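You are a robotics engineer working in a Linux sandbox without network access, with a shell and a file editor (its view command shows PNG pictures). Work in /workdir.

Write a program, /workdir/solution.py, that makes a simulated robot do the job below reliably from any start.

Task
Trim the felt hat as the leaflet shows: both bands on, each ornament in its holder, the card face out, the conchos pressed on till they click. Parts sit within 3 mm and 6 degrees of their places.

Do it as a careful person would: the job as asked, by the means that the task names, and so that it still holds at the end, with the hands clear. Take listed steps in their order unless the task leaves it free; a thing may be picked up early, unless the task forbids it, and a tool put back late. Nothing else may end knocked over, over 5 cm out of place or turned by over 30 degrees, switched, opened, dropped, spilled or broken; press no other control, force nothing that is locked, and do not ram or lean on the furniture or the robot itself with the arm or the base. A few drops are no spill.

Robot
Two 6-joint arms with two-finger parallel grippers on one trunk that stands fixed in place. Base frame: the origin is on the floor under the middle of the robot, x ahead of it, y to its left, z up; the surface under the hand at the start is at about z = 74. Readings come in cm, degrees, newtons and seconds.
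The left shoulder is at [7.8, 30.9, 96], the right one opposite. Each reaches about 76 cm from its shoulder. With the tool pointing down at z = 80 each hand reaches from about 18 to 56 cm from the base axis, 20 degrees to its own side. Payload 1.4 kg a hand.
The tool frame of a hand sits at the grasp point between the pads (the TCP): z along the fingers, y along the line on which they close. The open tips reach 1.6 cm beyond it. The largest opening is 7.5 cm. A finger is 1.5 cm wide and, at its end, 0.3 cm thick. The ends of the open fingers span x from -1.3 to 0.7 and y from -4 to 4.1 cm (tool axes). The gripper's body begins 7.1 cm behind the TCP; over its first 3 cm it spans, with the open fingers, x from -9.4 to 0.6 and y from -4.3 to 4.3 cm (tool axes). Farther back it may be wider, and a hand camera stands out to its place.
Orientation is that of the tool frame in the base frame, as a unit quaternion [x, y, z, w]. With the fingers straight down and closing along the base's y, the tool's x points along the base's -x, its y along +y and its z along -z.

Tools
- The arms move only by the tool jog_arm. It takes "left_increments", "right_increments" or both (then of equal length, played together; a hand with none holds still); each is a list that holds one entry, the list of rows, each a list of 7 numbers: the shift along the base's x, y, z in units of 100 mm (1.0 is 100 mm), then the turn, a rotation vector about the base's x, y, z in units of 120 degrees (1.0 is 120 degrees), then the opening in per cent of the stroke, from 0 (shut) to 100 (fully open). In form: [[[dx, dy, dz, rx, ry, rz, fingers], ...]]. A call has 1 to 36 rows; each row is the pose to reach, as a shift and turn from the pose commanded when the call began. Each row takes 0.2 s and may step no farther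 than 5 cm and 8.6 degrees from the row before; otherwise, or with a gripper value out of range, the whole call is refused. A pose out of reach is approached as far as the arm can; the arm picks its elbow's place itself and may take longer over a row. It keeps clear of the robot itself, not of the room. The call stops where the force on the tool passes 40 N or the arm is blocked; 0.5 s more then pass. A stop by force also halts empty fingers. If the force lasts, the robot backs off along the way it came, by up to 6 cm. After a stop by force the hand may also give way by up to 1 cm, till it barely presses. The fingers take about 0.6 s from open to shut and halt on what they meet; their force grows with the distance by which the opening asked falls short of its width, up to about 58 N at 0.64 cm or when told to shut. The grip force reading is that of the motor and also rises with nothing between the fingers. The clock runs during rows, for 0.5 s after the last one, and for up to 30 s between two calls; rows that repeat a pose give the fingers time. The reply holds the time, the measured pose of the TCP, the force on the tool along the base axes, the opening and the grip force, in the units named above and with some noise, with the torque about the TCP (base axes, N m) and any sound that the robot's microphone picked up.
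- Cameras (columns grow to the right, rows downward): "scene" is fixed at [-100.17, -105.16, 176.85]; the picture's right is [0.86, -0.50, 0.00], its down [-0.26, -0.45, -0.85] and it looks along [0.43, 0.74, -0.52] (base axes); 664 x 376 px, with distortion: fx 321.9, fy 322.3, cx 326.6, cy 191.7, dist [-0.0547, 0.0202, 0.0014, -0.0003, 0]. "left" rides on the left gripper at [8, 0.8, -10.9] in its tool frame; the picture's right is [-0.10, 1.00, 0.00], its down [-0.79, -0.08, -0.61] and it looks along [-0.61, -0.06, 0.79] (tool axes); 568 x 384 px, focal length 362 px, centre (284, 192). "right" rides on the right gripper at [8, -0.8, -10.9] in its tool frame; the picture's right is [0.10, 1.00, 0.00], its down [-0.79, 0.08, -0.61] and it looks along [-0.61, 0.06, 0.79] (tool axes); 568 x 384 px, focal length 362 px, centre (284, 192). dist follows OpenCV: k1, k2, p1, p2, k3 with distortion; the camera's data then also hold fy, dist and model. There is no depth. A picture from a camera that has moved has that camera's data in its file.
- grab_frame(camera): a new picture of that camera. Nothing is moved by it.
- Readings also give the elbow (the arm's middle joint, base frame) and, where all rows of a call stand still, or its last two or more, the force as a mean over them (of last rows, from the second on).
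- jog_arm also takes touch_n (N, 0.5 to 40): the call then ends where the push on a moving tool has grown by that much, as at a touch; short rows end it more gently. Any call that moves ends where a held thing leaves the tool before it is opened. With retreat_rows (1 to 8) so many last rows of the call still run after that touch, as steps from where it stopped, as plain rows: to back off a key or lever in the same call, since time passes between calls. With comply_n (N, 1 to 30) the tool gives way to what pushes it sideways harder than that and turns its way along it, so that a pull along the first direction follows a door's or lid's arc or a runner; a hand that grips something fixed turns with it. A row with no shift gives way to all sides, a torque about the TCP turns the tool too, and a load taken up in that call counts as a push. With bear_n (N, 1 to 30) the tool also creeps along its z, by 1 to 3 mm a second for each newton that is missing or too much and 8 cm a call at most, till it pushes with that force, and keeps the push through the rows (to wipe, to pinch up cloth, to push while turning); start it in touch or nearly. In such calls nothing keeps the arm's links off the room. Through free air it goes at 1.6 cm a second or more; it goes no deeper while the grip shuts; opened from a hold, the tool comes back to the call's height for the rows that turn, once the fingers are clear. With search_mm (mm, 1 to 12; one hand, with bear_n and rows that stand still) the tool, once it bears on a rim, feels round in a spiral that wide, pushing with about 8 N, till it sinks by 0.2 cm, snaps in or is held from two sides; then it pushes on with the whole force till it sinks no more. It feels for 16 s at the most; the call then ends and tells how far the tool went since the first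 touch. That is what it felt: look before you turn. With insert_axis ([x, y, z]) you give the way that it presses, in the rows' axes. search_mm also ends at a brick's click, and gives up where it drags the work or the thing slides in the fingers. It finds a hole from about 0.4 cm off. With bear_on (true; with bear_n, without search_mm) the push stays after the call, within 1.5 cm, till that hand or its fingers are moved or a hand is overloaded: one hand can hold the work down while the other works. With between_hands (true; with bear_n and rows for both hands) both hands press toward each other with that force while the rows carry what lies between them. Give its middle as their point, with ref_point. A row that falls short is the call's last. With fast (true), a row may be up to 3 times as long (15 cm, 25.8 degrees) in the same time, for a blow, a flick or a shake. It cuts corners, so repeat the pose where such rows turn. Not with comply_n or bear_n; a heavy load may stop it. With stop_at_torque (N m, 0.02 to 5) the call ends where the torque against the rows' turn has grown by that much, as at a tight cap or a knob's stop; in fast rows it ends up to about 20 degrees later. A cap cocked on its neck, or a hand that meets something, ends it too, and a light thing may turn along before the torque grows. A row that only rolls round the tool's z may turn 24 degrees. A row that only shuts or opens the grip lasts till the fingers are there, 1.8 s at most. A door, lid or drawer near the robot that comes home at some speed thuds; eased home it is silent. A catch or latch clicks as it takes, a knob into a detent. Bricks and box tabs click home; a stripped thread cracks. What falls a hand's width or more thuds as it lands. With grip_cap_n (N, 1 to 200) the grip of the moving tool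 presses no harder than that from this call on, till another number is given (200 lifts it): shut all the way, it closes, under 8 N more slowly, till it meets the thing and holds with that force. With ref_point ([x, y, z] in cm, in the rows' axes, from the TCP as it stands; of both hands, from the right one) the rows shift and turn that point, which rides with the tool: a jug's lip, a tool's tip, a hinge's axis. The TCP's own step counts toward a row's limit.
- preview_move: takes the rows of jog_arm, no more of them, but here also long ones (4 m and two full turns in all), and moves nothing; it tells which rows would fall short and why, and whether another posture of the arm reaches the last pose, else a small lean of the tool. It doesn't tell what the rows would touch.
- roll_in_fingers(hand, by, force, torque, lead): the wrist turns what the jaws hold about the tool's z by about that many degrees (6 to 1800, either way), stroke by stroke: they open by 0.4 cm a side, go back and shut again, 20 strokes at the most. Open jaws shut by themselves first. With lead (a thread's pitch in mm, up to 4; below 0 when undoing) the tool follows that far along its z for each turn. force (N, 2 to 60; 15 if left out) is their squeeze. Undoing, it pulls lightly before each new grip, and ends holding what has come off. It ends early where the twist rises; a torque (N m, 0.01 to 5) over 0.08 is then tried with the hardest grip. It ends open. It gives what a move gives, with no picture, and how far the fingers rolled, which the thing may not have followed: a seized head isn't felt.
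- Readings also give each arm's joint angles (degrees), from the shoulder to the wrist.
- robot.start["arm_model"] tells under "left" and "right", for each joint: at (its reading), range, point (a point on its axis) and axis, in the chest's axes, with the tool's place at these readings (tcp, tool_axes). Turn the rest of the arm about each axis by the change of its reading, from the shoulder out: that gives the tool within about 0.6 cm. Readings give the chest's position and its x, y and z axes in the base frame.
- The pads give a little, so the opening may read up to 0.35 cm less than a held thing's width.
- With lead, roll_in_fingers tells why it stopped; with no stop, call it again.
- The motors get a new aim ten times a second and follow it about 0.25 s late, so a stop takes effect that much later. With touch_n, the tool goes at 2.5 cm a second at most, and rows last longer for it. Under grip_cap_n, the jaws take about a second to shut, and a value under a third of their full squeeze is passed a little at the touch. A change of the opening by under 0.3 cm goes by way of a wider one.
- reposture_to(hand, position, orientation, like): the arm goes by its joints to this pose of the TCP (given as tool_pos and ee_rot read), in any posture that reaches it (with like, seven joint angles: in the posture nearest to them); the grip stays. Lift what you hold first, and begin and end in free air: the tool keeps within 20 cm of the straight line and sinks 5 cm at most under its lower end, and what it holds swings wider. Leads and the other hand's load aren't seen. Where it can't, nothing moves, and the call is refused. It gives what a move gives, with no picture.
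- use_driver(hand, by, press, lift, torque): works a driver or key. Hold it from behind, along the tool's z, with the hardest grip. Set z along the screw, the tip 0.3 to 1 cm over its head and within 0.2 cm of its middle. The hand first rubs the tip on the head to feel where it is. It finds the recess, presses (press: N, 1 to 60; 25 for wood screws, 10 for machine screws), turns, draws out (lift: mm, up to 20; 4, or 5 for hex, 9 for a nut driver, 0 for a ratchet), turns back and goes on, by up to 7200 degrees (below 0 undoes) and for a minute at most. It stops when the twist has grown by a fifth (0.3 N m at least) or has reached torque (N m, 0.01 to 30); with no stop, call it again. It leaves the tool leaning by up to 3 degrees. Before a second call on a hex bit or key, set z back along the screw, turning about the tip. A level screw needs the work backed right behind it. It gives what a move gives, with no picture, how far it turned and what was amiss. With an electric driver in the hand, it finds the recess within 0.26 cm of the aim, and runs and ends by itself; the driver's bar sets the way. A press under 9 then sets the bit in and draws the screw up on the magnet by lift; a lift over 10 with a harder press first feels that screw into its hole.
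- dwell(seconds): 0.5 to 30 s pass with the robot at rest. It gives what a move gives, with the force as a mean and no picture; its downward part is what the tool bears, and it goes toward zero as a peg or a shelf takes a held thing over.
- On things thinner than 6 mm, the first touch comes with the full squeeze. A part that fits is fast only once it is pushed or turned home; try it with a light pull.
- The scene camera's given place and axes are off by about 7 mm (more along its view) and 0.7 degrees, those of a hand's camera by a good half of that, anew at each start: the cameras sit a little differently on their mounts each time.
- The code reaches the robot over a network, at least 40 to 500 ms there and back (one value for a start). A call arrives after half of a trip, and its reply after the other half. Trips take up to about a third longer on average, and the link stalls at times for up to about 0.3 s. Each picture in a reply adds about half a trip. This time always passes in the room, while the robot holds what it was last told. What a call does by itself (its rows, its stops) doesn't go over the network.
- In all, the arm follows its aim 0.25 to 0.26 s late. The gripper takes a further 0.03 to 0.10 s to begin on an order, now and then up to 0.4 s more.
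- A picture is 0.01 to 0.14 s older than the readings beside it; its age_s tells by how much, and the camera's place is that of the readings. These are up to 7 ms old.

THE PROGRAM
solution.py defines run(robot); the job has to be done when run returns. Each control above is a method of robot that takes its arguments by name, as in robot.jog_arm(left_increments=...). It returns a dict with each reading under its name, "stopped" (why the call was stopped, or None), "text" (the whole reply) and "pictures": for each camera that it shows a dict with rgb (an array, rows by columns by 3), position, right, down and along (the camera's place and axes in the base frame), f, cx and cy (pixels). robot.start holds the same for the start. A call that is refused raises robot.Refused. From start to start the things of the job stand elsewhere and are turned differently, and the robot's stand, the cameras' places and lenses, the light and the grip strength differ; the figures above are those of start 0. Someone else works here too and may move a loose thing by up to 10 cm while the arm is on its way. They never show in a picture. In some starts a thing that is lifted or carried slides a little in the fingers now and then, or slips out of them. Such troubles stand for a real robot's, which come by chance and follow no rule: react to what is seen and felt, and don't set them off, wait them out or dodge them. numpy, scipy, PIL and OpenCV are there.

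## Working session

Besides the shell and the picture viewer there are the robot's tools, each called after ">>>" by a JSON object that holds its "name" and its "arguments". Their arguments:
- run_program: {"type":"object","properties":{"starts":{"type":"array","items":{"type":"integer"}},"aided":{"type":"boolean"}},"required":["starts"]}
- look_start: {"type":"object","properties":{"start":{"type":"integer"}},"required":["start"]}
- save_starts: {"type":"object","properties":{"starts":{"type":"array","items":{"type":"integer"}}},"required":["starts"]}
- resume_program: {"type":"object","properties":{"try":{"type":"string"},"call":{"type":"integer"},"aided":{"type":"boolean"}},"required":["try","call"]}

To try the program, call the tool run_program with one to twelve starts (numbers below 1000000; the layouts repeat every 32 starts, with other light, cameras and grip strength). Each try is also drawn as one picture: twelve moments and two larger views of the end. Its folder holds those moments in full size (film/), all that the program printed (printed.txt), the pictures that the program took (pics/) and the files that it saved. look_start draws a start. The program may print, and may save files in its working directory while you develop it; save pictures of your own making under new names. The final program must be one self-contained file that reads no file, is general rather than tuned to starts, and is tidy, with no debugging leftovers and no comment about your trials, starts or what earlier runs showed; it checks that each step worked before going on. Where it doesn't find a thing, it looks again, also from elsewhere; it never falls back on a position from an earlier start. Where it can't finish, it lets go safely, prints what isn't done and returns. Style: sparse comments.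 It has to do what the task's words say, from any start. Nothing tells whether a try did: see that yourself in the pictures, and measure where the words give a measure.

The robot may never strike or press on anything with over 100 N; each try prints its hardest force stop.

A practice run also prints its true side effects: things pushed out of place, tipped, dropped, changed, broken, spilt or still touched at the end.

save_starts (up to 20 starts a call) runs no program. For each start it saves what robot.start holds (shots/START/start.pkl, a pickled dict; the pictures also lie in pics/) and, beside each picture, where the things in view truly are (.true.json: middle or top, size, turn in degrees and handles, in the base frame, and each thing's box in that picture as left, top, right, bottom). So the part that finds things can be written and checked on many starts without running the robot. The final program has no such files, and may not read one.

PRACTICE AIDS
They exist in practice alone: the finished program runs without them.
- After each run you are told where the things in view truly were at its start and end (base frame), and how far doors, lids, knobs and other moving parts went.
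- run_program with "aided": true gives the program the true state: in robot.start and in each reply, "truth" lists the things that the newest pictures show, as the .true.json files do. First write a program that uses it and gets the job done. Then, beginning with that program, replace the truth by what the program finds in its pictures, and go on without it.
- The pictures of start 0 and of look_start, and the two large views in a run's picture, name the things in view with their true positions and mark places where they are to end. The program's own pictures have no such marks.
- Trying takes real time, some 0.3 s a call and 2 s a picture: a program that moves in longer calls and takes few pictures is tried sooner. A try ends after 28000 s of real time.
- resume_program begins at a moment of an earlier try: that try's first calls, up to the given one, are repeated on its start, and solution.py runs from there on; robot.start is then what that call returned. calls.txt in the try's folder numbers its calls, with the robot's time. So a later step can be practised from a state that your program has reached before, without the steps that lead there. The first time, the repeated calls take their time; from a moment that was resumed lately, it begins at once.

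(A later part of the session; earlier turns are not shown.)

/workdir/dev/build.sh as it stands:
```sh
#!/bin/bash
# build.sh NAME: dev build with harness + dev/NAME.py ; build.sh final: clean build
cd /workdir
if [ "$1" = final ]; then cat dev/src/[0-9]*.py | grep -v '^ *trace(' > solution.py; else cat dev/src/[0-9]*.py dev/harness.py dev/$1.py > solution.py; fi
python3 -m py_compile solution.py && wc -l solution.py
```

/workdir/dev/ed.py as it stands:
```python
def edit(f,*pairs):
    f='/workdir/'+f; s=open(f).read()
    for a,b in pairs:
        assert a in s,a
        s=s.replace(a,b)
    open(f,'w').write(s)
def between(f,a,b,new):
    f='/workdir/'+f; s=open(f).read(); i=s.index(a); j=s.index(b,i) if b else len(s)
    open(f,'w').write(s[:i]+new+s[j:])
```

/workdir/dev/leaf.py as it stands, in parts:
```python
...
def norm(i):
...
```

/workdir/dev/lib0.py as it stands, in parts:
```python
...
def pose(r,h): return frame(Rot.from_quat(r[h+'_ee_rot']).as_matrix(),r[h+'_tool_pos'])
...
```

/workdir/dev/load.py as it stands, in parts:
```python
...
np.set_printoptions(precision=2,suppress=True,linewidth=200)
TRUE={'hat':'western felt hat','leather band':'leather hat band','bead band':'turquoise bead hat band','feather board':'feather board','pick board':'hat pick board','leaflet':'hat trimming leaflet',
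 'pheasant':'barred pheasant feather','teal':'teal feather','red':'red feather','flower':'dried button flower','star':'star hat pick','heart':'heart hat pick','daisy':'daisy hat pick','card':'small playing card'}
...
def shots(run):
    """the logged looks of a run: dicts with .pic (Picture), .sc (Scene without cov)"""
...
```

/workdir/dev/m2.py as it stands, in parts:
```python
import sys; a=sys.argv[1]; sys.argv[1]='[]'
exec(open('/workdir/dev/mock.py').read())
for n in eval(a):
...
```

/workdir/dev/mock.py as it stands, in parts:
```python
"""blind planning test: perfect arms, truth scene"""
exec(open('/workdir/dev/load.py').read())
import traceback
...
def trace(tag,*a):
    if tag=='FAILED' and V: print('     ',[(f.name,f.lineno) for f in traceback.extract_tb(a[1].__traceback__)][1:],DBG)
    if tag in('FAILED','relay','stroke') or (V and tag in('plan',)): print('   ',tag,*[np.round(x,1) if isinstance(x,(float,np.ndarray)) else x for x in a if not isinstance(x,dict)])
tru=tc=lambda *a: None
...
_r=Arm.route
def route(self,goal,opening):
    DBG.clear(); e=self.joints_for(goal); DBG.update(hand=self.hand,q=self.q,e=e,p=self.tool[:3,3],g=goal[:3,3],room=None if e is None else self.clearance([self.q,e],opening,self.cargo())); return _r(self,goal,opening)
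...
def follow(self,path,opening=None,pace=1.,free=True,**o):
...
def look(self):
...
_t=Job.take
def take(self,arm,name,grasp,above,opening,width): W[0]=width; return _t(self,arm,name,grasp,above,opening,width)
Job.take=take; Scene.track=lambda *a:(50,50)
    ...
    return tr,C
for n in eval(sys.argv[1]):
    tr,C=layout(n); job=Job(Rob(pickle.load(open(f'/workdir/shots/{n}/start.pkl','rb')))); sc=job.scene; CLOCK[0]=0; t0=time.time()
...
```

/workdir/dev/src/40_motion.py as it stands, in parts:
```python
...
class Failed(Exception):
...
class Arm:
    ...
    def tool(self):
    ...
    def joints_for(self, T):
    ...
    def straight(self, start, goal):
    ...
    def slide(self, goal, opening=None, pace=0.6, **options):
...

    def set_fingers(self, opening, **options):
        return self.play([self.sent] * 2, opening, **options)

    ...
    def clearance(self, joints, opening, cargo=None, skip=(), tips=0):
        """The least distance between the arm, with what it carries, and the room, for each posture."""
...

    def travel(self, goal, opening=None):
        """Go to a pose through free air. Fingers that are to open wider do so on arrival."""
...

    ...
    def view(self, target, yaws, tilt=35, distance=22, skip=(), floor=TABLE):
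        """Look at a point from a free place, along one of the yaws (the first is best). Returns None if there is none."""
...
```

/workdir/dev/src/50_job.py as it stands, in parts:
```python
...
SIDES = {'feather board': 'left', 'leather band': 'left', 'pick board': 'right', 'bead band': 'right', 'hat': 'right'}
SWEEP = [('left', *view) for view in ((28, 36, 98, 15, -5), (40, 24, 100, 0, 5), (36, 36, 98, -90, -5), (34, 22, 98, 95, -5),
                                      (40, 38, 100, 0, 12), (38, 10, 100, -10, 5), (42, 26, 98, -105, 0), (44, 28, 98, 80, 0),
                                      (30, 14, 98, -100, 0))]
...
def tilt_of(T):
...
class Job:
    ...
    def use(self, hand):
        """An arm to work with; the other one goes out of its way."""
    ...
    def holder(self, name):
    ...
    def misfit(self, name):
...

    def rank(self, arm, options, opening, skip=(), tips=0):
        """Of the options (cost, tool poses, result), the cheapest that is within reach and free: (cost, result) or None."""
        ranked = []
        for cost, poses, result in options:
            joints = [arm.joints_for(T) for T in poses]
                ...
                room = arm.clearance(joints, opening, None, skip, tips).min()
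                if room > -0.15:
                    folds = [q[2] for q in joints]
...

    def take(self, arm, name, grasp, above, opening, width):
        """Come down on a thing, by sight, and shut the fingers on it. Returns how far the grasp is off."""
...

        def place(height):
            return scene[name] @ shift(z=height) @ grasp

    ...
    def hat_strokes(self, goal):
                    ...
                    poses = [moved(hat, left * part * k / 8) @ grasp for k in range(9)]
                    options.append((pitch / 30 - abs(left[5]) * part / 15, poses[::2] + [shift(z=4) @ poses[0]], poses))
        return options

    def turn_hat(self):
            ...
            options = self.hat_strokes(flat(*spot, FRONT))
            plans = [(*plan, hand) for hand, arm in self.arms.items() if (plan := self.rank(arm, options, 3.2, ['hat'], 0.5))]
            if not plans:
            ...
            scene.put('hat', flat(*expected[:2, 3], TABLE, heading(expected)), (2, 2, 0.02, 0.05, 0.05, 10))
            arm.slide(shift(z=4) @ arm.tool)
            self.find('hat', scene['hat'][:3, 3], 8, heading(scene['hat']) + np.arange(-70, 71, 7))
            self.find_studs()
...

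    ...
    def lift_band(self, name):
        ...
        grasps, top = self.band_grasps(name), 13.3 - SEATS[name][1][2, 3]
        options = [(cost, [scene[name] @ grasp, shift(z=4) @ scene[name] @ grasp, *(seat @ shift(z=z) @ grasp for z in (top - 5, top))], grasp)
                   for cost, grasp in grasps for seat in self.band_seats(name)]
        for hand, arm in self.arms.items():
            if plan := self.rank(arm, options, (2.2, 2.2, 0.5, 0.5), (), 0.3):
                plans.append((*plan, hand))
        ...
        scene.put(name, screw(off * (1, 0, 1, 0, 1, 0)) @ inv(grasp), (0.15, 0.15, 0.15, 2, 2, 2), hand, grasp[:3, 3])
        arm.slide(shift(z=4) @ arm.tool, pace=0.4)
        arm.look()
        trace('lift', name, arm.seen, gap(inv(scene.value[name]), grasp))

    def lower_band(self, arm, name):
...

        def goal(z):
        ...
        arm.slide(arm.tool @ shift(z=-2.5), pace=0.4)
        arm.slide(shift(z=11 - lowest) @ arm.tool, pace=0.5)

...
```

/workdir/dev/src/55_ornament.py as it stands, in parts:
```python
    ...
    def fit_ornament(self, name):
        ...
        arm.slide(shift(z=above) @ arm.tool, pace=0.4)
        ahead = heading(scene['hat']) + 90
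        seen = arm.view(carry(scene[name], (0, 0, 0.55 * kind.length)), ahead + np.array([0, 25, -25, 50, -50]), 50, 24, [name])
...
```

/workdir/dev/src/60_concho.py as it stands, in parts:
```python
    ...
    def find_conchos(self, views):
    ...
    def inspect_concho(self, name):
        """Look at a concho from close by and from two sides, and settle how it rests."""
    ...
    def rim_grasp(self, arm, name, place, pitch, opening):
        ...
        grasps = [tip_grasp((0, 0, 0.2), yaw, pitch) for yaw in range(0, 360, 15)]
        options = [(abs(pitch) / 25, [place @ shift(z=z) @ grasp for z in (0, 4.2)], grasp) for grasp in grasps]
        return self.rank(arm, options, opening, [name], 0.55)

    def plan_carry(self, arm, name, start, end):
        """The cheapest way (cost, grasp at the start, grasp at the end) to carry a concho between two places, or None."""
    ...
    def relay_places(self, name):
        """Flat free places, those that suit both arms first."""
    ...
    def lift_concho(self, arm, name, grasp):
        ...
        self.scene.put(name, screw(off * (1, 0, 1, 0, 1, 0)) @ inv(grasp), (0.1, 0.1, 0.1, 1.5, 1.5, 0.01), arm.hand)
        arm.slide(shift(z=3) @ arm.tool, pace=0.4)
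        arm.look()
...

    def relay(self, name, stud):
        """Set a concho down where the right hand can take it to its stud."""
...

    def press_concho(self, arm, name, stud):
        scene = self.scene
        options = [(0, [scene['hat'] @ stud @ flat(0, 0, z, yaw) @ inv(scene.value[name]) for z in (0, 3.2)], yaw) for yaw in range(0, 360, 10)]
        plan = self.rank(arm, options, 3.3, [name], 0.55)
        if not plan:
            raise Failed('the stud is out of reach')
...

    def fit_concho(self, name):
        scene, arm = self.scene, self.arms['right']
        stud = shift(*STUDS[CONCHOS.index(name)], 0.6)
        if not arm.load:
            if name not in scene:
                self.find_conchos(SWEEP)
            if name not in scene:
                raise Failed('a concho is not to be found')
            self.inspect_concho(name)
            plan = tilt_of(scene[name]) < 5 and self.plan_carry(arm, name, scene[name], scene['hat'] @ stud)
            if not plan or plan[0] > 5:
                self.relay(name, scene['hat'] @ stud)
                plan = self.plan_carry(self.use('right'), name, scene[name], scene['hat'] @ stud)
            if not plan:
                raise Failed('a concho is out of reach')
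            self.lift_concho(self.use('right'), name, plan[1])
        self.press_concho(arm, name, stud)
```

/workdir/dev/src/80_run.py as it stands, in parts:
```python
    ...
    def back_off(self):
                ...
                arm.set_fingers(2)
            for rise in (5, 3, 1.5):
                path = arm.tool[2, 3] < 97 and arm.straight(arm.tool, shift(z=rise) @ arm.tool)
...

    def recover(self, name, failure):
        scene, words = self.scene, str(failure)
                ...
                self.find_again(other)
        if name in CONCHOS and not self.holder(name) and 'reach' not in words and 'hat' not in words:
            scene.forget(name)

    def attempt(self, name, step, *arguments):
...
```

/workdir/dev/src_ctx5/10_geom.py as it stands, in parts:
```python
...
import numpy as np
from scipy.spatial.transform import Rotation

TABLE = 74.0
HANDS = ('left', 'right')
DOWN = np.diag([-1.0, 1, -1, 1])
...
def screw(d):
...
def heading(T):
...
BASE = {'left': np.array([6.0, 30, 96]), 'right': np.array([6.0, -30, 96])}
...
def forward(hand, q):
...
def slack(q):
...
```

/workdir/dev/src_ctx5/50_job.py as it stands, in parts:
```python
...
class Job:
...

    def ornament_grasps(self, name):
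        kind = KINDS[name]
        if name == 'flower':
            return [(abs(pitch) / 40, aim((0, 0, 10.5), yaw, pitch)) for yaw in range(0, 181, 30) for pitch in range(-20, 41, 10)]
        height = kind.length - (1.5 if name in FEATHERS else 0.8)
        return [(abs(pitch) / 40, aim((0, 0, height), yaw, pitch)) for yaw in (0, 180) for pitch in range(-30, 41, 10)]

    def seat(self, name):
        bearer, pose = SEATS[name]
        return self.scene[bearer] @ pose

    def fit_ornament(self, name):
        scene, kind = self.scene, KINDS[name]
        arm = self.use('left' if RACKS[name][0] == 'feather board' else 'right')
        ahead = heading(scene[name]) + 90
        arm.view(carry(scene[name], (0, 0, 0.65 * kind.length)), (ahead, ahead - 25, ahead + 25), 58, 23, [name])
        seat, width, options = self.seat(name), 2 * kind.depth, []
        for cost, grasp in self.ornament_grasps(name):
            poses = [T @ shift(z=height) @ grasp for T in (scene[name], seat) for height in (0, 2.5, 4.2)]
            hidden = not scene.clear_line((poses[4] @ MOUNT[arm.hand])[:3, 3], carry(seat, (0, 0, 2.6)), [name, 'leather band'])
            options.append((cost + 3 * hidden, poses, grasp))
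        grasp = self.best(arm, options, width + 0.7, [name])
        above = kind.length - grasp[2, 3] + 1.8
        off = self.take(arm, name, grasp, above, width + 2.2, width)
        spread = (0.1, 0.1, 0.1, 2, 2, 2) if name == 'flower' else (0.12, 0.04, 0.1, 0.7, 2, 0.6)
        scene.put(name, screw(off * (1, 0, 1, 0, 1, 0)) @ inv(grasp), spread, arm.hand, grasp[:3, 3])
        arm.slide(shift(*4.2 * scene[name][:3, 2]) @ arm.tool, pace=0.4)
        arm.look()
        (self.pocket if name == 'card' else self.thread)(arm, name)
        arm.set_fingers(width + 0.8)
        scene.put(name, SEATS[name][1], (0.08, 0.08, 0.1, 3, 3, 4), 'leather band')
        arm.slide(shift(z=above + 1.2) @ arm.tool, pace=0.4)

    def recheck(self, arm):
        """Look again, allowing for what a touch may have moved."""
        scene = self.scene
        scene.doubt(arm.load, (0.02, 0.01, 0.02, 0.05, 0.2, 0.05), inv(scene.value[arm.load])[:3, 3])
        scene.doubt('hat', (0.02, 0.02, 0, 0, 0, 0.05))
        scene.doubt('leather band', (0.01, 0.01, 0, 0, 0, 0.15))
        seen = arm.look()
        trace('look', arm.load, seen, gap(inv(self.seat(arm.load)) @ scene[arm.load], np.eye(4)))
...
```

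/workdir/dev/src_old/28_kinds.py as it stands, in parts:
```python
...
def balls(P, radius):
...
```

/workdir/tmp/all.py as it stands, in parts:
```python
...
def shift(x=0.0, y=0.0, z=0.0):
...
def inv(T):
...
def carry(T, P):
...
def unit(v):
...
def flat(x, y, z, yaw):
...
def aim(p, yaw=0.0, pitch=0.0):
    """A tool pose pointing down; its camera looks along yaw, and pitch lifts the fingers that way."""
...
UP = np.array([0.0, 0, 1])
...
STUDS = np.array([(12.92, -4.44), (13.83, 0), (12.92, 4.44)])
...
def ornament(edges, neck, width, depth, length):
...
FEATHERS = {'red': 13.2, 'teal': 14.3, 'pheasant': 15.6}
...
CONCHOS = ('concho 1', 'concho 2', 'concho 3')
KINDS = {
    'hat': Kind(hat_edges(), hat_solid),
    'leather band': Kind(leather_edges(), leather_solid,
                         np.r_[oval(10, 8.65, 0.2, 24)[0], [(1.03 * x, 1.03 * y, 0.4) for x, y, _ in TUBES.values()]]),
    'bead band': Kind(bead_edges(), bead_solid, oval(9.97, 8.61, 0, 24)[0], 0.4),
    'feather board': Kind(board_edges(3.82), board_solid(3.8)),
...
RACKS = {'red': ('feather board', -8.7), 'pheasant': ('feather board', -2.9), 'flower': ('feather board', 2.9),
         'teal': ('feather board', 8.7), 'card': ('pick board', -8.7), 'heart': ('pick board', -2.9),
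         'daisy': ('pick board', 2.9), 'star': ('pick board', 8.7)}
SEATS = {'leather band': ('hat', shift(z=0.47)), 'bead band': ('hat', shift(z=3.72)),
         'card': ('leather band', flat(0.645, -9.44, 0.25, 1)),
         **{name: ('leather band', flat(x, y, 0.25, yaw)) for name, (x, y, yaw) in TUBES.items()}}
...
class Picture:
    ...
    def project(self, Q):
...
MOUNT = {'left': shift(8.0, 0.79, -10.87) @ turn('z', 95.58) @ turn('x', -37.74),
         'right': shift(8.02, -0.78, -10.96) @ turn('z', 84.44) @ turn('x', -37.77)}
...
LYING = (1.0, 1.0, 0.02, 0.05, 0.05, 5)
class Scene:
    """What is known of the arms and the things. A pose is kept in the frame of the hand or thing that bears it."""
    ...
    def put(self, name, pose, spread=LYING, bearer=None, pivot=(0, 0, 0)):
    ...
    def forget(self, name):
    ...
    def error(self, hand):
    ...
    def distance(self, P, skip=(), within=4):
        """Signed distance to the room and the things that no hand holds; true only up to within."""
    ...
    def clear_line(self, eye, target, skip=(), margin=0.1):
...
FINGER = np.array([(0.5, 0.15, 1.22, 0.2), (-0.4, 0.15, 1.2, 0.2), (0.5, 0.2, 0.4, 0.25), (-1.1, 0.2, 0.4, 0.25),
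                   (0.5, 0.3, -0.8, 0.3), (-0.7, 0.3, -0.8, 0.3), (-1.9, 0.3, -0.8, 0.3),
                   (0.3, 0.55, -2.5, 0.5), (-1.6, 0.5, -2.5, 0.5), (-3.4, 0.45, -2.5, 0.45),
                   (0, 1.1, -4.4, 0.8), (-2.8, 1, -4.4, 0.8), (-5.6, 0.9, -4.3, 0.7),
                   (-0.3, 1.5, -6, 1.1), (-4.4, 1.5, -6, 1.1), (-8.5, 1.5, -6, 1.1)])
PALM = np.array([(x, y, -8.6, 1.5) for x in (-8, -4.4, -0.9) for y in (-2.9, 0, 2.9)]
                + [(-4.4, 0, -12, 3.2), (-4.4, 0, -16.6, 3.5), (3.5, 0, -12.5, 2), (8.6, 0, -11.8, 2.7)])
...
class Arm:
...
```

```bash
cd /workdir && tail -12 runs/022_start7/solution.py | cut -c1-250; head -30 runs/022_start7/printed.txt | cut -c1-200
```

```text
        seat=lambda z,yaw: sc['hat']@flat(*STUDS[studs[k]],.5+z,yaw-65)@inv(sc.value[n])
        yaw=job.best(R,[(abs(y-90)/90,[seat(z,y) for z in (0,3)],y) for y in range(0,360,10)],3.2,[n],.5); say('yaw',yaw)
        tip=sc.value[n][:3,3]; R.travel(seat(3.5,yaw))
        tc=lambda: min([carry(inv(truepose('hat')),t['centre']).round(2).tolist()+[t['tilt']] for t in robot.log[-1]['r'].get('truth',[]) if 'concho' in t['name']]+[[9,9,9]],key=lambda p:np.hypot(*(p[:2]-STUDS[studs[k]])))
        for z in (2.5,1.5,1):
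            R.settle(seat(z,yaw),tip,.08,3); trace('hover',n,R.look(),carry(inv(sc['hat']),sc[n][:3,3]),tc())
        for z in (.6,.3,0,-.3,-.6,-1,-1.5,-2,-2.6):
            R.nudge(seat(z,yaw),tip,False); say(z,carry(inv(sc['hat']),sc[n][:3,3]),R.reply['right_wrist_force'],tc(),[k for k in R.reply if 'sound' in k])
            if 'click' in R.reply['text']: say('CLICK'); break
        R.look(); R.nudge(R.tool,tip,False); R.set_fingers(3.4); sc.put(n,shift(*STUDS[studs[k]],.5),(.1,.1,.2,2,2,.01),'hat'); R.slide(shift(z=4)@R.tool); trace('done',n,R.look(),sc.value[n][:3,3],tc())
        R.view(sc[n][:3,3],(60,30),60,15,[n])
def run(robot): dev_main(robot,body)
[39 193s] look card hat 20/29 leather 39/46 card 15/20 [ 1.62 -0.16  4.15  0.72 -8.86 -0.72] [ 1.84 -9.54  7.3 ] 1.0 9 78.5
[41 194s] look card hat 20/28 leather 34/42 card 15/20 [ 0.67 -0.22  3.16  0.88 -8.33 -0.33] [ 0.95 -9.71  6.3 ] 1.0 9 77.5
[45 197s] look card hat 20/27 leather 32/44 card 14/20 [ 0.41 -0.05  2.32  0.74 -8.31 -0.16] [ 0.63 -9.53  5.5 ] 1.0 9 76.7
[48 200s] dip card [-0.23  0.35] [ 0.4   0.01  1.6   0.61 -8.7  -0.51] [ 0.63 -9.43  4.7 ] 1.0 9 75.9
[49 201s] slid card [-0.31  0.19] [-0.18  0.02  1.48  0.48 -7.51 -0.23] [ 0.22 -9.36  4.6 ] 1.0 8 75.9
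[50 202s] sink card [-0.86 -0.36] [-0.21 -0.02  0.93  0.31 -7.55  0.16] [ 0.12 -9.36  4.  ] 1.0 8 75.3
[51 203s] sink card [-1.11 -0.8 ] [ 0.23 -0.14  0.58  0.28 -4.67 -0.16] [ 0.37 -9.44  3.6 ] 0.0 6 75.0
[52 203s] look card hat 0/29 leather 17/36 card 7/10 [ 0.13 -0.12  0.57  0.29 -4.57 -0.4 ] [ 0.37 -9.44  3.7 ] 1.0 5 75.0
[56 208s] CALL []
[60 213s] check card [ 0.03 -0.02 -0.01 -0.77  0.2   1.77] [ 0.57 -9.43  3.3 ] 1.0 0 74.8
[63 221s] see concho 1 concho  22/40 [36.25 44.32 74.  ]
[65 225s] see concho 1 concho  23/40 [36.15 44.27 74.  ]
[77 237s] grip 2.28 [-0.09  0.04  0.07  0.13  0.14  0.5 ] [0.7, -0.1, 0.4]
[79 239s] lift concho 1 concho  21/33 [-0.11 -0.02  1.64]
[85 252s] put concho 1 hat 23/30 concho  26/40 [24.78 16.13 74.86]
[88 264s] see concho 1 concho  28/41 [24.77 16.16 74.87]
Traceback (most recent call last):
  File "solution.py", line 1166, in dev_main
    try: body(SPY[0])
         ~~~~^^^^^^^^
  File "solution.py", line 1204, in body
    G=aim((0,0,1.62),65); off=job.take(R,n,G,2.2,4.5,2.35); say('grip',R.opening,off,R.reply['right_wrist_force'])
                              ~~~~~~~~^^^^^^^^^^^^^^^^^^^^
  File "solution.py", line 990, in take
    arm.travel(place(above + 2), opening)
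    ~~~~~~~~~~^^^^^^^^^^^^^^^^^^^^^^^^^^^
  File "solution.py", line 919, in travel
    corners = self.route(goal, self.opening)
  File "solution.py", line 893, in route
    raise Failed('a place is out of reach')
```

```bash
cd /workdir && python3 - <<'E'
exec(open('dev/load.py').read())
S,L=shots('022_start7')
for s in S:
    if s['sc'].bearer.get('card')=='right': print(s['n'],inv(s['sc'].value['card'])[:3].round(2).tolist()); break
sc=Scene(); sc.put('hat',flat(38,-7,74,-90)); sc.put('leather band',SEATS['leather band'][1],LYING,'hat')
seat=sc['leather band']@SEATS['card'][1]
for yaw in (0,180):
  for p in range(-30,41,10):
    G=aim((0,0,5.2),yaw,p); T=seat@shift(z=2.5)@G; eye=(T@MOUNT['right'])[:3,3]; t=carry(seat,(0,0,2.6))
    print(yaw,p,'%.2f'%sc.distance(t+unit(eye-t)*np.geomspace(.6,14,24)[:,None],['leather band']).min(),end=' | ')
  print()
E
```

```text
37 [[0.87, 0.0, -0.5, -0.06], [0.0, -1.0, 0.0, 0.01], [-0.5, -0.0, -0.87, 5.33]]
0 -30 1.49 | 0 -20 1.49 | 0 -10 1.49 | 0 0 1.48 | 0 10 1.48 | 0 20 1.47 | 0 30 1.47 | 0 40 1.46 | 
180 -30 1.45 | 180 -20 1.45 | 180 -10 1.45 | 180 0 1.45 | 180 10 1.45 | 180 20 1.45 | 180 30 1.44 | 180 40 1.44 | 
```

```bash
cd /workdir && python3 - <<'E'
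import sys; sys.path.insert(0,'dev')
from ed import *
edit('dev/src/10_geom.py',("from scipy.spatial.transform","from scipy.sparse.csgraph import dijkstra\nfrom scipy.spatial.transform"))
between('dev/src/40_motion.py','    def route(self','    def travel(','''    def waypoints(self, T, count, rng):
        """Postures above and behind a pose."""
        stops = []
        for k in range(count):
            inward = (BASE[self.hand] - T[:3, 3]) * (1, 1, 0) * rng.uniform(0, 0.4) * (k % 3 == 1)
            q = self.joints_for(shift(*inward + rng.normal(0, 2 * k / count, 3) + (0, 0, rng.uniform(1, 16))) @ T)
            if k % 3 == 2 or slack(q) < 3:
                lift = rng.uniform(3, 35)
                q = self.joints_for(T) + (0, -lift, lift * rng.uniform(0, 1.2), 0, 0, 0) + rng.normal(0, (4, 0, 0, 15, 8, 12))
            if slack(q) > 3 and q[2] < 130:
                stops.append(q)
        return stops

    def route(self, goal, opening):
        """A short joint path through free air, from a road map whose legs are tested as they are needed."""
        end = self.joints_for(goal)
        if slack(end) < 0.5:
            raise Failed('a place is out of reach')
        cargo, rng = self.cargo(), np.random.default_rng(0)
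        room, ends = self.clearance([self.q, end], opening, cargo), np.array([self.tool[:3, 3], goal[:3, 3]])

        def free(path):
            places = np.array([forward(self.hand, q + self.scene.error(self.hand))[:3, 3] for q in path])
            wanted = np.minimum(2.2, (room + 0.25 * np.linalg.norm(places[:, None] - ends, axis=2)).min(1) - 0.3)
            return self.clearance(path, opening, cargo) > wanted

        for count in (0, 18, 60):
            nodes = np.array([self.q, end, *self.waypoints(self.tool, count, rng), *self.waypoints(goal, count, rng)])
            nodes = nodes[np.r_[True, True, free(nodes)[2:]]]
            lengths = np.abs((nodes[:, None] - nodes) * (1, 1, 1, 0.6, 0.6, 0.3)).max(2) + 4
            tested = set()
            while len(tested) < 400 and (before := dijkstra(lengths, False, 1, True)[1])[0] >= 0:
                way = [0]
                while way[-1] != 1:
                    way.append(before[way[-1]])
                for a, b in sorted(set(map(tuple, np.sort([way[:-1], way[1:]], 0).T)) - tested):
                    tested.add((a, b))
                    if not free(np.linspace(nodes[a], nodes[b], int(lengths[a, b] / 1.5) + 1)[1:-1]).all():
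                        lengths[a, b] = lengths[b, a] = 0
                        break
                else:
                    return nodes[way[1:]]
        raise Failed('there is no free way')

''')
edit('dev/src/40_motion.py',("    def set_fingers(self",'''    def withdraw(self, way, pace=0.4):
        """Move the tool along a vector, as far as the arm reaches."""
        for part in (1, 0.8, 0.6, 0.4, 0.2):
            path = self.straight(self.tool, shift(*part * np.array(way)) @ self.tool)
            if path:
                return self.follow(path, pace=pace)

    def set_fingers(self'''))
edit('dev/src/50_job.py',("def take(self, arm, name, grasp, above, opening, width):","def take(self, arm, name, grasp, above, opening, width, way=UP):"),
("return scene[name] @ shift(z=height) @ grasp","return scene[name] @ shift(*height * way) @ grasp"),
("        arm.slide(shift(z=4) @ arm.tool, pace=0.4)\n","        arm.withdraw(4 * UP)\n"),
("            arm.slide(shift(z=4) @ arm.tool)\n","            arm.withdraw(4 * UP)\n"),
("        arm.slide(shift(z=11 - lowest) @ arm.tool, pace=0.5)","        arm.withdraw((11 - lowest) * UP)"))
between('dev/src/55_ornament.py','    def ornament_grasps','        ahead = heading(scene[\'hat\']) + 90','''    def ornament_grasps(self, name):
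        """Grasps as (cost, tool pose, width): on the faces, or on the edges of a feather that stands far off."""
        kind = KINDS[name]
        if name == 'flower':
            return [(abs(pitch) / 40, aim((0, 0, 10.5), yaw, pitch), 2) for yaw in range(0, 181, 30) for pitch in range(-20, 41, 10)]
        height, best = kind.length - (1.5 if name in FEATHERS else 0.8), 28 * (name == 'card')
        faces = [(abs(pitch - best) / 40, aim((0, 0, height), yaw, pitch), 2 * kind.depth) for yaw in (0, 180) for pitch in range(-20, 41, 10)]
        return faces + [(1.5, aim((0, 0, kind.length - 6.3), 90, pitch), 2.35) for pitch in (15, 22) if name in FEATHERS]

    def way_out(self, name, grasp):
        """The direction and the distance in which the open fingers come clear of an ornament."""
        below_top = KINDS[name].length - grasp[2, 3]
        return (UP, below_top + 1.8) if below_top < 3 else (np.array([0, -1.0, 0]), 3)

    def lift_ornament(self, name):
        scene, kind, board = self.scene, KINDS[name], RACKS[name][0]
        arm, ahead = self.use(SIDES[board]), heading(scene[board]) + 90
        seen = arm.view(carry(scene[name], (0, 0, 0.65 * kind.length)), (ahead, ahead - 25, ahead + 25), 58, 23, [name])
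        trace('rack', name, seen)
        if seen and seen[board][1] > 15 and not seen[board][0]:
            raise Failed(f'the {board} is not where it was')
        seat, options = self.seat(name), []
        for cost, grasp, width in self.ornament_grasps(name):
            poses = [T @ shift(z=height) @ grasp for T in (scene[name], seat) for height in (0, 2.5, 4.5)]
            mouth = carry(seat, (0, 0, 1.6 if name == 'card' else 2.6))
            hidden = not scene.clear_line((poses[4] @ MOUNT[arm.hand])[:3, 3], mouth, [name, 'leather band', 'bead band'])
            hidden |= arm.picture.project(inv(grasp @ MOUNT[arm.hand])[:3, 3])[1] < 15
            options.append((cost + 3 * hidden, poses, width + 0.7, (grasp, width)))
        plan = self.rank(arm, options, [name])
        if not plan:
            raise Failed(f'the {arm.hand} hand cannot bring the {name} to its holder')
        grasp, width = plan[1]
        trace('plan', name, plan[0], heading(grasp), tilt_of(grasp @ DOWN))
        way, distance = self.way_out(name, grasp)
        off = self.take(arm, name, grasp, distance, width + 2.2, width, way)
        spread = (0.1, 0.1, 0.1, 2, 2, 2.5) if width > 1 else (0.12, 0.04, 0.1, 0.7, 2, 0.6)
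        slip = screw(off * ((1, 0, 1, 0, 1, 1) if width > 1 else (1, 0, 1, 0, 1, 0)))
        scene.put(name, slip @ inv(grasp), spread, arm.hand, grasp[:3, 3])
        arm.withdraw(4.2 * scene[name][:3, 2])
        arm.look()

    def fit_ornament(self, name):
        scene, kind = self.scene, KINDS[name]
        if not self.holder(name):
            self.lift_ornament(name)
        arm = self.holder(name)
        (self.pocket if name == 'card' else self.thread)(arm, name)
        way, distance = self.way_out(name, inv(scene.value[name]))
        trace('release', name, self.misfit(name))
        arm.set_fingers(arm.grip + 0.9)
        scene.put(name, SEATS[name][1], (0.08, 0.08, 0.3, 3, 3, 4), 'leather band')
        arm.withdraw((distance + 1.2) * scene[name][:3, :3] @ way)
''')
edit('dev/src/50_job.py',("def rank(self, arm, options, opening, skip=(), tips=0):","def rank(self, arm, options, skip=(), tips=0):"),
("(cost, tool poses, result), the cheapest","(cost, tool poses, opening, result), the cheapest"),
("for cost, poses, result in options:","for cost, poses, opening, result in options:"),
("poses[::2] + [shift(z=4) @ poses[0]], poses))","poses[::2] + [shift(z=4) @ poses[0]], 3.2, poses))"),
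("self.rank(arm, options, 3.2, ['hat'], 0.5)","self.rank(arm, options, ['hat'], 0.5)"),
("for z in (top - 5, top))], grasp)","for z in (top - 5, top))],\n                    (2.2, 2.2, 0.5, 0.5), grasp)"),
("self.rank(arm, options, (2.2, 2.2, 0.5, 0.5), (), 0.3)","self.rank(arm, options, (), 0.3)"))
edit('dev/src/60_concho.py',("for z in (0, 4.2)], grasp) for grasp in grasps]","for z in (0, 4.2)], opening, grasp) for grasp in grasps]"),
("self.rank(arm, options, opening, [name], 0.55)","self.rank(arm, options, [name], 0.55)"),
("for z in (0, 3.2)], yaw) for yaw","for z in (0, 3.2)], 3.3, yaw) for yaw"),
("self.rank(arm, options, 3.3, [name], 0.55)","self.rank(arm, options, [name], 0.55)"),
("arm.slide(shift(z=3) @ arm.tool, pace=0.4)","arm.withdraw(3 * UP)"),("arm.slide(shift(z=4) @ arm.tool)","arm.withdraw(4 * UP)"))
between('dev/src/60_concho.py','    def relay(self','    def press_concho','''    def held_plan(self, arm, name, place):
        """The best turn in which a held concho can be brought to a place: (cost, yaw) or None."""
        options = [(0, [place @ flat(0, 0, z, yaw) @ inv(self.scene.value[name]) for z in (0, 3.2)], 3.3, yaw) for yaw in range(0, 360, 10)]
        return self.rank(arm, options, [name], 0.55)

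    def fetch_concho(self, name):
        """Take up a concho that the right hand can't carry straight to its stud."""
        scene = self.scene
        for hand in sorted(HANDS, key=lambda hand: np.linalg.norm(scene[name][:3, 3] - BASE[hand])):
            if self.plan_carry(self.arms[hand], name, scene[name], scene[name]):
                plans = [plan for place in self.relay_places(name)[:12:3] if (plan := self.plan_carry(self.arms[hand], name, scene[name], place))]
                if plans:
                    trace('fetch', name, hand, [plan[0] for plan in plans])
                    return self.lift_concho(self.use(hand), name, min(plans, key=lambda plan: plan[0])[1])
        raise Failed('a concho is out of reach')

    def relay(self, arm, name, stud):
        """Set the held concho down where the right hand can take it to its stud."""
        scene, plans = self.scene, []
        for place in self.relay_places(name):
            first = self.held_plan(arm, name, place)
            second = first and self.plan_carry(self.arms['right'], name, place, stud)
            if second:
                plans.append((first[0] + second[0], place, first[1]))
            if len(plans) > 3 or (plans and plans[-1][0] < 1):
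                break
        if not plans:
            raise Failed('there is no place to set a concho down')
        cost, place, yaw = min(plans, key=lambda plan: plan[0])
        trace('relay', name, cost, arm.hand, place[:3, 3])
        arm.travel(place @ flat(0, 0, 2.5, yaw) @ inv(scene.value[name]))
        arm.look()
        arm.slide(place @ flat(0, 0, -0.1, yaw) @ inv(scene.value[name]), pace=0.3, free=False)
        arm.set_fingers(3.4)
        scene.put(name, shift(*scene[name][:2, 3], place[2, 3]), (0.3, 0.3, 0.03, 0.2, 0.2, 0.01))
        arm.withdraw(4 * UP)
        if not arm.look()[name][0]:
            self.inspect_concho(name)

''')
between('dev/src/60_concho.py',"        options = [(0, [scene['hat'] @ stud","        if not plan:","        plan = self.held_plan(arm, name, scene['hat'] @ stud)\n")
between('dev/src/60_concho.py','    def fit_concho',None,'''    def fit_concho(self, name):
        scene, right = self.scene, self.arms['right']
        stud = shift(*STUDS[CONCHOS.index(name)], 0.6)
        if not self.holder(name):
            if name not in scene:
                self.find_conchos(SWEEP)
            if name not in scene:
                raise Failed('a concho is not to be found')
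            self.inspect_concho(name)
            plan = tilt_of(scene[name]) < 5 and self.plan_carry(right, name, scene[name], scene['hat'] @ stud)
            if plan and plan[0] < 5:
                self.lift_concho(self.use('right'), name, plan[1])
            else:
                self.fetch_concho(name)
        if not (right.load and self.held_plan(right, name, scene['hat'] @ stud)):
            self.relay(self.holder(name), name, scene['hat'] @ stud)
            plan = self.plan_carry(self.use('right'), name, scene[name], scene['hat'] @ stud)
            if not plan:
                raise Failed('a concho is out of reach')
            self.lift_concho(right, name, plan[1])
        self.press_concho(right, name, stud)
''')
between('dev/src/80_run.py',"            for rise in (5, 3, 1.5):","    def recover","            if arm.tool[2, 3] < 92:\n                arm.withdraw(5 * UP)\n\n")
edit('dev/src/80_run.py',("""        if name in CONCHOS and not self.holder(name) and 'reach' not in words and 'hat' not in words:
            scene.forget(name)
""","""        if name in CONCHOS and isinstance(failure, Dropped):
            scene.put(name, shift(*scene[name][:2, 3], TABLE))
"""))
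edit('dev/mock.py',("def take(self,arm,name,grasp,above,opening,width): W[0]=width; return _t(self,arm,name,grasp,above,opening,width)","def take(self,arm,name,grasp,above,opening,width,*a): W[0]=width; return _t(self,arm,name,grasp,above,opening,width,*a)"),
("if tag in('FAILED','relay','stroke') or","if 'not to be found' in str(a): return\n    if tag in('FAILED',) or (tag in ('relay','plan') and a[1]>2 if not isinstance(a[1:2] and a[1],(str,tuple,dict,np.ndarray)) else 0) or"),("('plan',))","('plan','relay','stroke','fetch'))"))
E
export OMP_NUM_THREADS=1; timeout 500 python3 dev/mock.py "[20]" v 2>&1| grep -v "Not done" | cut -c1-420
```

```text
20 3 conchos
    stroke right [-0.6, 0.3, 0.7] -4.0 -90.0 None
    plan leather band right [ 3.9 -7.7  2.9] 20.5 7.8 [0.0]
    plan bead band right [9.4 2.8 0.9] -69.4 5.0 [np.float64(0.7579701756080514)]
    plan card 4.2 -0.0 0.0
      [('fit_ornament', 1371), ('lift_ornament', 1357)] {'hand': 'right', 'q': array([ -11.6 ,   39.64,   92.42,   48.97,    0.03, -103.4 ]), 'e': array([-38.54,  39.36,  78.88,  35.72,  19.28,  34.04]), 'p': array([ 47.65, -34.17,  80.33]), 'g': array([ 47.38, -58.92,  87.03]), 'room': array([ 2.07, 10.09])}
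    FAILED star the right hand cannot bring the star to its holder
      [('fit_ornament', 1371), ('lift_ornament', 1357)] {'hand': 'right', 'q': array([-38.54,  37.34,  70.7 ,  45.92,  19.28,  34.04]), 'e': array([-38.54,  39.36,  78.88,  35.72,  19.28,  34.04]), 'p': array([ 47.38, -58.92,  92.03]), 'g': array([ 47.38, -58.92,  87.03]), 'room': array([11.74, 10.09])}
    FAILED star the right hand cannot bring the star to its holder
      [('fit_ornament', 1371), ('lift_ornament', 1357)] {'hand': 'right', 'q': array([-38.54,  37.34,  70.7 ,  45.92,  19.28,  34.04]), 'e': array([-38.54,  39.36,  78.88,  35.72,  19.28,  34.04]), 'p': array([ 47.38, -58.92,  92.03]), 'g': array([ 47.38, -58.92,  87.03]), 'room': array([11.74, 10.09])}
    FAILED star the right hand cannot bring the star to its holder
      [('fit_ornament', 1371), ('lift_ornament', 1357)] {'hand': 'right', 'q': array([-38.54,  37.34,  70.7 ,  45.92,  19.28,  34.04]), 'e': array([-38.54,  39.36,  78.88,  35.72,  19.28,  34.04]), 'p': array([ 47.38, -58.92,  92.03]), 'g': array([ 47.38, -58.92,  87.03]), 'room': array([11.74, 10.09])}
    FAILED star the right hand cannot bring the star to its holder
    plan heart 3.7 180.0 20.0
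      [('fit_ornament', 1371), ('lift_ornament', 1357)] {'hand': 'right', 'q': array([  1.19,  -0.34, 126.29,  40.05,  -0.29,  -1.15]), 'e': array([-32.49,  31.64,  91.87,  28.69,  16.54,  28.37]), 'p': array([ 32.74, -29.44,  88.49]), 'g': array([ 47.38, -53.12,  86.97]), 'room': array([4.15, 9.84])}
    FAILED daisy the right hand cannot bring the daisy to its holder
      [('fit_ornament', 1371), ('lift_ornament', 1357)] {'hand': 'right', 'q': array([-32.49,  28.79,  84.52,  38.89,  16.54,  28.37]), 'e': array([-32.49,  31.64,  91.87,  28.69,  16.54,  28.37]), 'p': array([ 47.38, -53.12,  91.97]), 'g': array([ 47.38, -53.12,  86.97]), 'room': array([11.64,  9.84])}
    FAILED daisy the right hand cannot bring the daisy to its holder
      [('fit_ornament', 1371), ('lift_ornament', 1357)] {'hand': 'right', 'q': array([-32.49,  28.79,  84.52,  38.89,  16.54,  28.37]), 'e': array([-32.49,  31.64,  91.87,  28.69,  16.54,  28.37]), 'p': array([ 47.38, -53.12,  91.97]), 'g': array([ 47.38, -53.12,  86.97]), 'room': array([11.64,  9.84])}
    FAILED daisy the right hand cannot bring the daisy to its holder
      [('fit_ornament', 1371), ('lift_ornament', 1357)] {'hand': 'right', 'q': array([-32.49,  28.79,  84.52,  38.89,  16.54,  28.37]), 'e': array([-32.49,  31.64,  91.87,  28.69,  16.54,  28.37]), 'p': array([ 47.38, -53.12,  91.97]), 'g': array([ 47.38, -53.12,  86.97]), 'room': array([11.64,  9.84])}
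    FAILED daisy the right hand cannot bring the daisy to its holder
    plan flower 4.0 -90.0 40.0
    plan red 4.6 180.0 30.0
      [('fit_ornament', 1371), ('lift_ornament', 1357)] {'hand': 'left', 'q': array([-66.28,  54.66,  40.61,  74.58,  21.86,  64.31]), 'e': array([-36.17,  33.57,  78.52,  41.15,  18.22,  31.8 ]), 'p': array([ 28.77, -15.58,  90.73]), 'g': array([47.32,  3.51, 91.3 ]), 'room': array([6.22, 6.14])}
    FAILED teal the left hand cannot bring the teal to its holder
      [('fit_ornament', 1371), ('lift_ornament', 1357)] {'hand': 'left', 'q': array([-36.17,  32.95,  68.1 ,  52.18,  18.22,  31.8 ]), 'e': array([-36.17,  33.57,  78.52,  41.15,  18.22,  31.8 ]), 'p': array([47.32,  3.51, 96.3 ]), 'g': array([47.32,  3.51, 91.3 ]), 'room': array([11.66,  6.14])}
    FAILED teal the left hand cannot bring the teal to its holder
      [('fit_ornament', 1371), ('lift_ornament', 1357)] {'hand': 'left', 'q': array([-36.17,  32.95,  68.1 ,  52.18,  18.22,  31.8 ]), 'e': array([-36.17,  33.57,  78.52,  41.15,  18.22,  31.8 ]), 'p': array([47.32,  3.51, 96.3 ]), 'g': array([47.32,  3.51, 91.3 ]), 'room': array([11.66,  6.14])}
    FAILED teal the left hand cannot bring the teal to its holder
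      [('fit_ornament', 1371), ('lift_ornament', 1357)] {'hand': 'left', 'q': array([-36.17,  32.95,  68.1 ,  52.18,  18.22,  31.8 ]), 'e': array([-36.17,  33.57,  78.52,  41.15,  18.22,  31.8 ]), 'p': array([47.32,  3.51, 96.3 ]), 'g': array([47.32,  3.51, 91.3 ]), 'room': array([11.66,  6.14])}
    FAILED teal the left hand cannot bring the teal to its holder
    plan pheasant 1.9 -0.0 20.0
    clock 657 cpu 17
```

```bash
cd /workdir && cat > dev/m3.py <<'E'
import sys; a=sys.argv[1]; sys.argv[1]='[]'
exec(open('/workdir/dev/mock.py').read())
_lo=Job.lift_ornament
def lo(self,name):
    if name==sys.argv[2]:
        sc=self.scene; arm=self.arms[SIDES[RACKS[name][0]]]; print(sc['hat'],sc['leather band'],sc[name])
        for c,G,w in self.ornament_grasps(name):
            P=[T@shift(z=h)@G for T in (sc[name],self.seat(name)) for h in (0,2.5,4.5)]; q=[arm.joints_for(T) for T in P]
            print(round(heading(G)),round(tilt_of(G@DOWN)),np.round([slack(x) for x in q]),arm.clearance(q,w+.7,None,[name]) if min(map(slack,q))>-50 else '')
        sys.exit()
    return _lo(self,name)
Job.lift_ornament=lo
src=open('/workdir/dev/mock.py').read(); sys.argv[1]=a
exec(src[src.index('for n in eval'):])
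E
export OMP_NUM_THREADS=1; timeout 500 python3 dev/m3.py "[20]" star 2>&1| cut -c1-200
```

```text
20 3 conchos
    plan card 4.2 -0.0 0.0
[[  0.    1.    0.   43.2]
 [ -1.    0.    0.  -21.2]
 [  0.    0.    1.   74. ]
 [  0.    0.    0.    1. ]] [[  0.     1.     0.    43.2 ]
 [ -1.     0.     0.   -21.2 ]
 [  0.     0.     1.    74.47]
 [  0.     0.     0.     1.  ]] [[  0.     1.     0.    54.28]
 [ -1.     0.     0.   -59.7 ]
 [  0.     0.     1.    74.8 ]
 [  0.     0.     0.     1.  ]]
180 20 [-99. -99. -99.  46.  40.  36.] 
180 10 [-99. -99. -99.  44.  43.  38.] 
180 0 [-99. -99. -99.  39.  39.  39.] 
180 10 [-99. -99. -99.  33.  33.  33.] 
180 20 [-99. -99. -99.  27.  27.  27.] 
180 30 [  1. -99. -99.  21.  21.  21.] 
180 40 [25. 21. 17. 13. 13. 13.] [ 0.76  4.13  5.38 -0.19  1.04  2.12]
0 20 [ 4.  4.  4. 45. 43. 38.] [ 0.71  2.71  4.48 -0.75  0.59  1.72]
0 10 [  1. -99. -99.  40.  40.  39.] 
0 0 [-99. -99. -99.  34.  34.  34.] 
0 10 [-99. -99. -99.  29.  29.  29.] 
0 20 [-99. -99. -99.  22.  22.  22.] 
0 30 [-99. -99. -99.  15.  15.  15.] 
0 40 [-99. -99. -99.   7.   7.   7.] 
```

```bash
cd /workdir && cat > tmp/w.py <<'E'
exec(open('dev/load.py').read())
sc=Scene(); sc.put('hat',flat(0,0,74,0)); sc.put('leather band',SEATS['leather band'][1],LYING,'hat'); sc.put('bead band',SEATS['bead band'][1],LYING,'hat')
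import builtins
def robot_solid(P): return P[...,0]*0+99
def worst(T,w,skip):
    finger=FINGER+(0,w/2,0,0); balls=np.vstack([finger,finger*(1,-1,1,1),PALM]); P=carry(T,balls[:,:3]); out=[]
    for n in sc.bearer:
        if n not in skip:
            d=KINDS[n].solid(carry(inv(sc[n]),P))-balls[:,3]; out.append((d.min(),n,d.argmin()))
    return '%.2f %s%d'%(min(out)[0],min(out)[1][:3],min(out)[2])
for name in ('card','star','heart','daisy'):
    seat=sc['leather band']@SEATS[name][1]; K=KINDS[name]
    for yaw in (0,180): print(name,yaw,[worst(seat@aim((0,0,K.length-.8),yaw,p),2*K.depth+.7,[name]) for p in range(-20,41,10)])
    print(name,'edge',[worst(seat@aim((0,0,K.length-1),90,p),2*K.width+.7,[name]) for p in range(20,51,10)])
    sc.put(name,SEATS[name][1],LYING,'leather band')
E
python3 tmp/w.py
```

```text
card 0 ['0.05 hat10', '0.04 hat10', '0.02 hat10', '-0.02 hat10', '-0.07 hat10', '-0.05 hat10', '-0.01 hat13']
card 180 ['-0.07 hat26', '-0.02 hat26', '0.02 hat26', '0.04 hat26', '0.05 hat26', '0.12 hat26', '0.23 hat26']
card edge ['-0.50 hat9', '0.18 hat9', '0.36 bea0', '0.32 bea0']
star 0 ['0.63 hat0', '0.68 hat0', '0.70 hat7', '0.48 hat7', '0.25 hat7', '0.10 hat7', '-0.19 hat10']
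star 180 ['-0.75 hat28', '-0.24 hat25', '-0.02 hat25', '0.34 hat22', '0.44 hat22', '0.56 hat22', '0.60 hat17']
star edge ['-0.24 hat9', '0.11 hat6', '0.16 hat1', '0.09 hat1']
heart 0 ['0.51 hat0', '0.61 hat0', '0.69 hat7', '0.39 hat7', '0.10 hat7', '-0.32 hat10', '-1.18 hat10']
heart 180 ['-2.38 hat28', '-1.30 hat28', '-0.89 hat25', '-0.46 hat25', '0.15 hat25', '0.35 hat22', '0.42 hat17']
heart edge ['-0.80 hat9', '-0.18 hat6', '-0.10 hat1', '-0.17 sta7']
daisy 0 ['0.55 hat0', '0.69 hat0', '0.85 hat0', '0.60 hat7', '0.20 hat7', '-0.30 hat44', '-1.94 hat44']
daisy 180 ['-2.12 hat28', '-1.81 hat25', '-1.40 hat25', '-0.76 hat25', '0.10 hat22', '0.36 hat22', '0.42 hat17']
daisy edge ['-0.39 hat6', '-0.22 hat6', '-0.15 hat1', '-0.18 hat1']
```

```bash
cd /workdir && export OMP_NUM_THREADS=1; timeout 500 python3 dev/m3.py "[20]" teal 2>&1| cut -c1-200 | tail -16
```

```text
180 20 [-99 -99 -99 -99 -99 -99] 
180 10 [-99 -99 -99 -99 -99 -99] 
180 0 [-99 -99 -99 -99 -99 -99] 
180 10 [-99 -99 -99 -99 -99 -99] 
180 20 [-99. -99. -99.  14.  -1. -99.] 
180 30 [  2. -99. -99.  35.  29.  24.] 
180 40 [24. 17.  8. 49. 44. 39.] [-1.15  0.79  2.69  0.77  1.56  3.04]
0 20 [ 9.  9.  6. -5. -5. -5.] [0.78 1.98 3.72 0.99 1.44 3.14]
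0 10 [  4. -99. -99.  -7.  -7.  -7.] 
0 0 [-99. -99. -99.  -9.  -9. -99.] 
0 10 [-99 -99 -99 -99 -99 -99] 
0 20 [-99 -99 -99 -99 -99 -99] 
0 30 [-99 -99 -99 -99 -99 -99] 
0 40 [-99 -99 -99 -99 -99 -99] 
-90 15 [-99. -99. -99.  15.   7. -99.] 
-90 22 [24. 19. 13. 33. 29. 25.] [ 3.48  5.98  7.19 -0.79 -0.23  0.44]
```

```bash
cd /workdir && python3 - <<'E'
import sys; sys.path.insert(0,'dev')
from ed import *
between('dev/src/55_ornament.py',"        faces = [(abs(pitch - best)","    def way_out",'''        faces = [(abs(pitch - best) / 40, aim((0, 0, height), yaw, pitch), 2 * kind.depth) for yaw in (0, 180) for pitch in range(-20, 41, 5)]
        edges = [(1.5, aim((0, 0, kind.length - down), 90, pitch), 2.3) for down in (6.3, 4.5) for pitch in (15, 22, 30)]
        return faces + edges * (name in FEATHERS)

''')
edit('dev/src/50_job.py',("if room > -0.15:","if room > -0.3:"))
E
export OMP_NUM_THREADS=1; (timeout 570 python3 dev/mock.py "[0,1,2,3,4,37,6,7,8,9,10,11,12,13,14,15]" > tmp/m1.txt 2>&1 &  timeout 570 python3 dev/mock.py "range(16,32)" > tmp/m2.txt 2>&1; wait); cat tmp/m1.txt tmp/m2.txt | grep -v "Not done\|not to be found" | uniq | tr '\n' ' ' | sed 's/  */ /g; s/cpu [0-9]*/&\n/g'
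```

```text
0 3 conchos plan card 4.6 -0.0 5.0 plan star 3.3 180.0 20.0 plan daisy 2.0 180.0 0.0 plan teal 3.6 180.0 25.0 clock 878 cpu 40
 1 3 conchos plan card 2.9 -0.0 30.0 FAILED concho 1 a concho is out of reach FAILED concho 2 a concho is out of reach FAILED concho 3 a concho is out of reach FAILED red the left hand cannot bring the red to its holder FAILED concho 1 a concho is out of reach FAILED concho 2 a concho is out of reach FAILED concho 3 a concho is out of reach clock 551 cpu 17
 2 3 conchos plan card 3.1 -0.0 30.0 FAILED concho 2 there is no free way clock 864 cpu 41
 3 3 conchos plan card 4.5 -0.0 5.0 clock 782 cpu 33
 4 3 conchos plan card 3.3 -0.0 25.0 clock 876 cpu 37
 37 3 conchos plan card 3.7 -0.0 15.0 clock 825 cpu 31
 6 3 conchos plan card 4.3 -0.0 0.0 clock 846 cpu 38
 7 3 conchos plan card 3.6 -0.0 15.0 clock 861 cpu 39
 8 3 conchos plan card 2.9 -0.0 30.0 clock 825 cpu 34
 9 3 conchos plan card 3.7 -0.0 15.0 FAILED concho 3 a concho is out of reach clock 779 cpu 45
 10 3 conchos plan card 3.8 -0.0 10.0 clock 818 cpu 41
 11 3 conchos plan card 3.7 -0.0 15.0 relay concho 1 2.1 left [24. 12. 74.] plan star 2.2 180.0 20.0 clock 889 cpu 38
 12 1 conchos plan card 2.9 -0.0 30.0 plan star 2.6 180.0 15.0 clock 681 cpu 20
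 13 3 conchos plan card 2.9 -0.0 30.0 clock 777 cpu 21
 14 2 conchos plan card 4.0 -0.0 5.0 clock 739 cpu 25
 15 2 conchos plan card 3.5 -0.0 30.0 clock 780 cpu 25
 16 3 conchos FAILED leather band there is no free way plan card 3.5 -0.0 20.0 clock 866 cpu 47
 17 2 conchos plan card 2.9 -0.0 30.0 clock 796 cpu 28
 18 3 conchos plan card 4.5 -0.0 10.0 plan star 2.5 180.0 15.0 plan red 2.3 180.0 15.0 plan teal 3.5 180.0 20.0 clock 769 cpu 26
 19 3 conchos plan card 3.1 -0.0 30.0 clock 816 cpu 30
 20 3 conchos plan card 4.1 -0.0 5.0 plan star 6.1 180.0 40.0 plan heart 3.5 180.0 15.0 plan daisy 9.3 180.0 25.0 plan flower 4.0 -90.0 40.0 plan red 4.5 180.0 35.0 plan teal 8.6 -90.0 22.0 clock 753 cpu 22
 21 1 conchos plan card 2.9 -0.0 30.0 plan star 3.1 180.0 15.0 plan daisy 2.0 180.0 0.0 clock 717 cpu 27
 22 0 conchos plan card 3.6 -0.0 15.0 plan star 4.8 180.0 30.0 plan heart 2.0 180.0 10.0 plan daisy 6.4 180.0 20.0 clock 598 cpu 14
 23 2 conchos plan card 3.8 -0.0 10.0 clock 787 cpu 29
 24 0 conchos plan card 3.8 -0.0 10.0 plan star 4.2 180.0 30.0 plan daisy 6.1 180.0 20.0 plan flower 3.9 -90.0 30.0 plan red 4.5 180.0 30.0 plan pheasant 7.6 -90.0 22.0 clock 592 cpu 14
 25 1 conchos plan card 3.8 -0.0 15.0 plan star 5.1 180.0 30.0 plan heart 2.4 180.0 5.0 plan daisy 7.0 180.0 20.0 clock 639 cpu 17
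 26 2 conchos plan card 3.5 -0.0 20.0 plan star 3.6 180.0 25.0 plan daisy 4.4 180.0 10.0 clock 782 cpu 24
 27 2 conchos plan card 4.2 -0.0 0.0 plan star 2.6 180.0 20.0 plan daisy 2.3 180.0 0.0 plan red 3.6 180.0 25.0 plan teal 3.6 180.0 25.0 clock 797 cpu 28
 28 2 conchos plan card 4.3 -0.0 0.0 clock 784 cpu 33
 29 2 conchos plan card 2.9 -0.0 30.0 clock 784 cpu 25
 30 2 conchos plan card 2.9 -0.0 30.0 clock 785 cpu 25
 31 3 conchos plan card 4.0 -0.0 5.0 clock 873 cpu 53
 
```

```bash
cd /workdir && dev/build.sh full
```

```text
1820 solution.py
```

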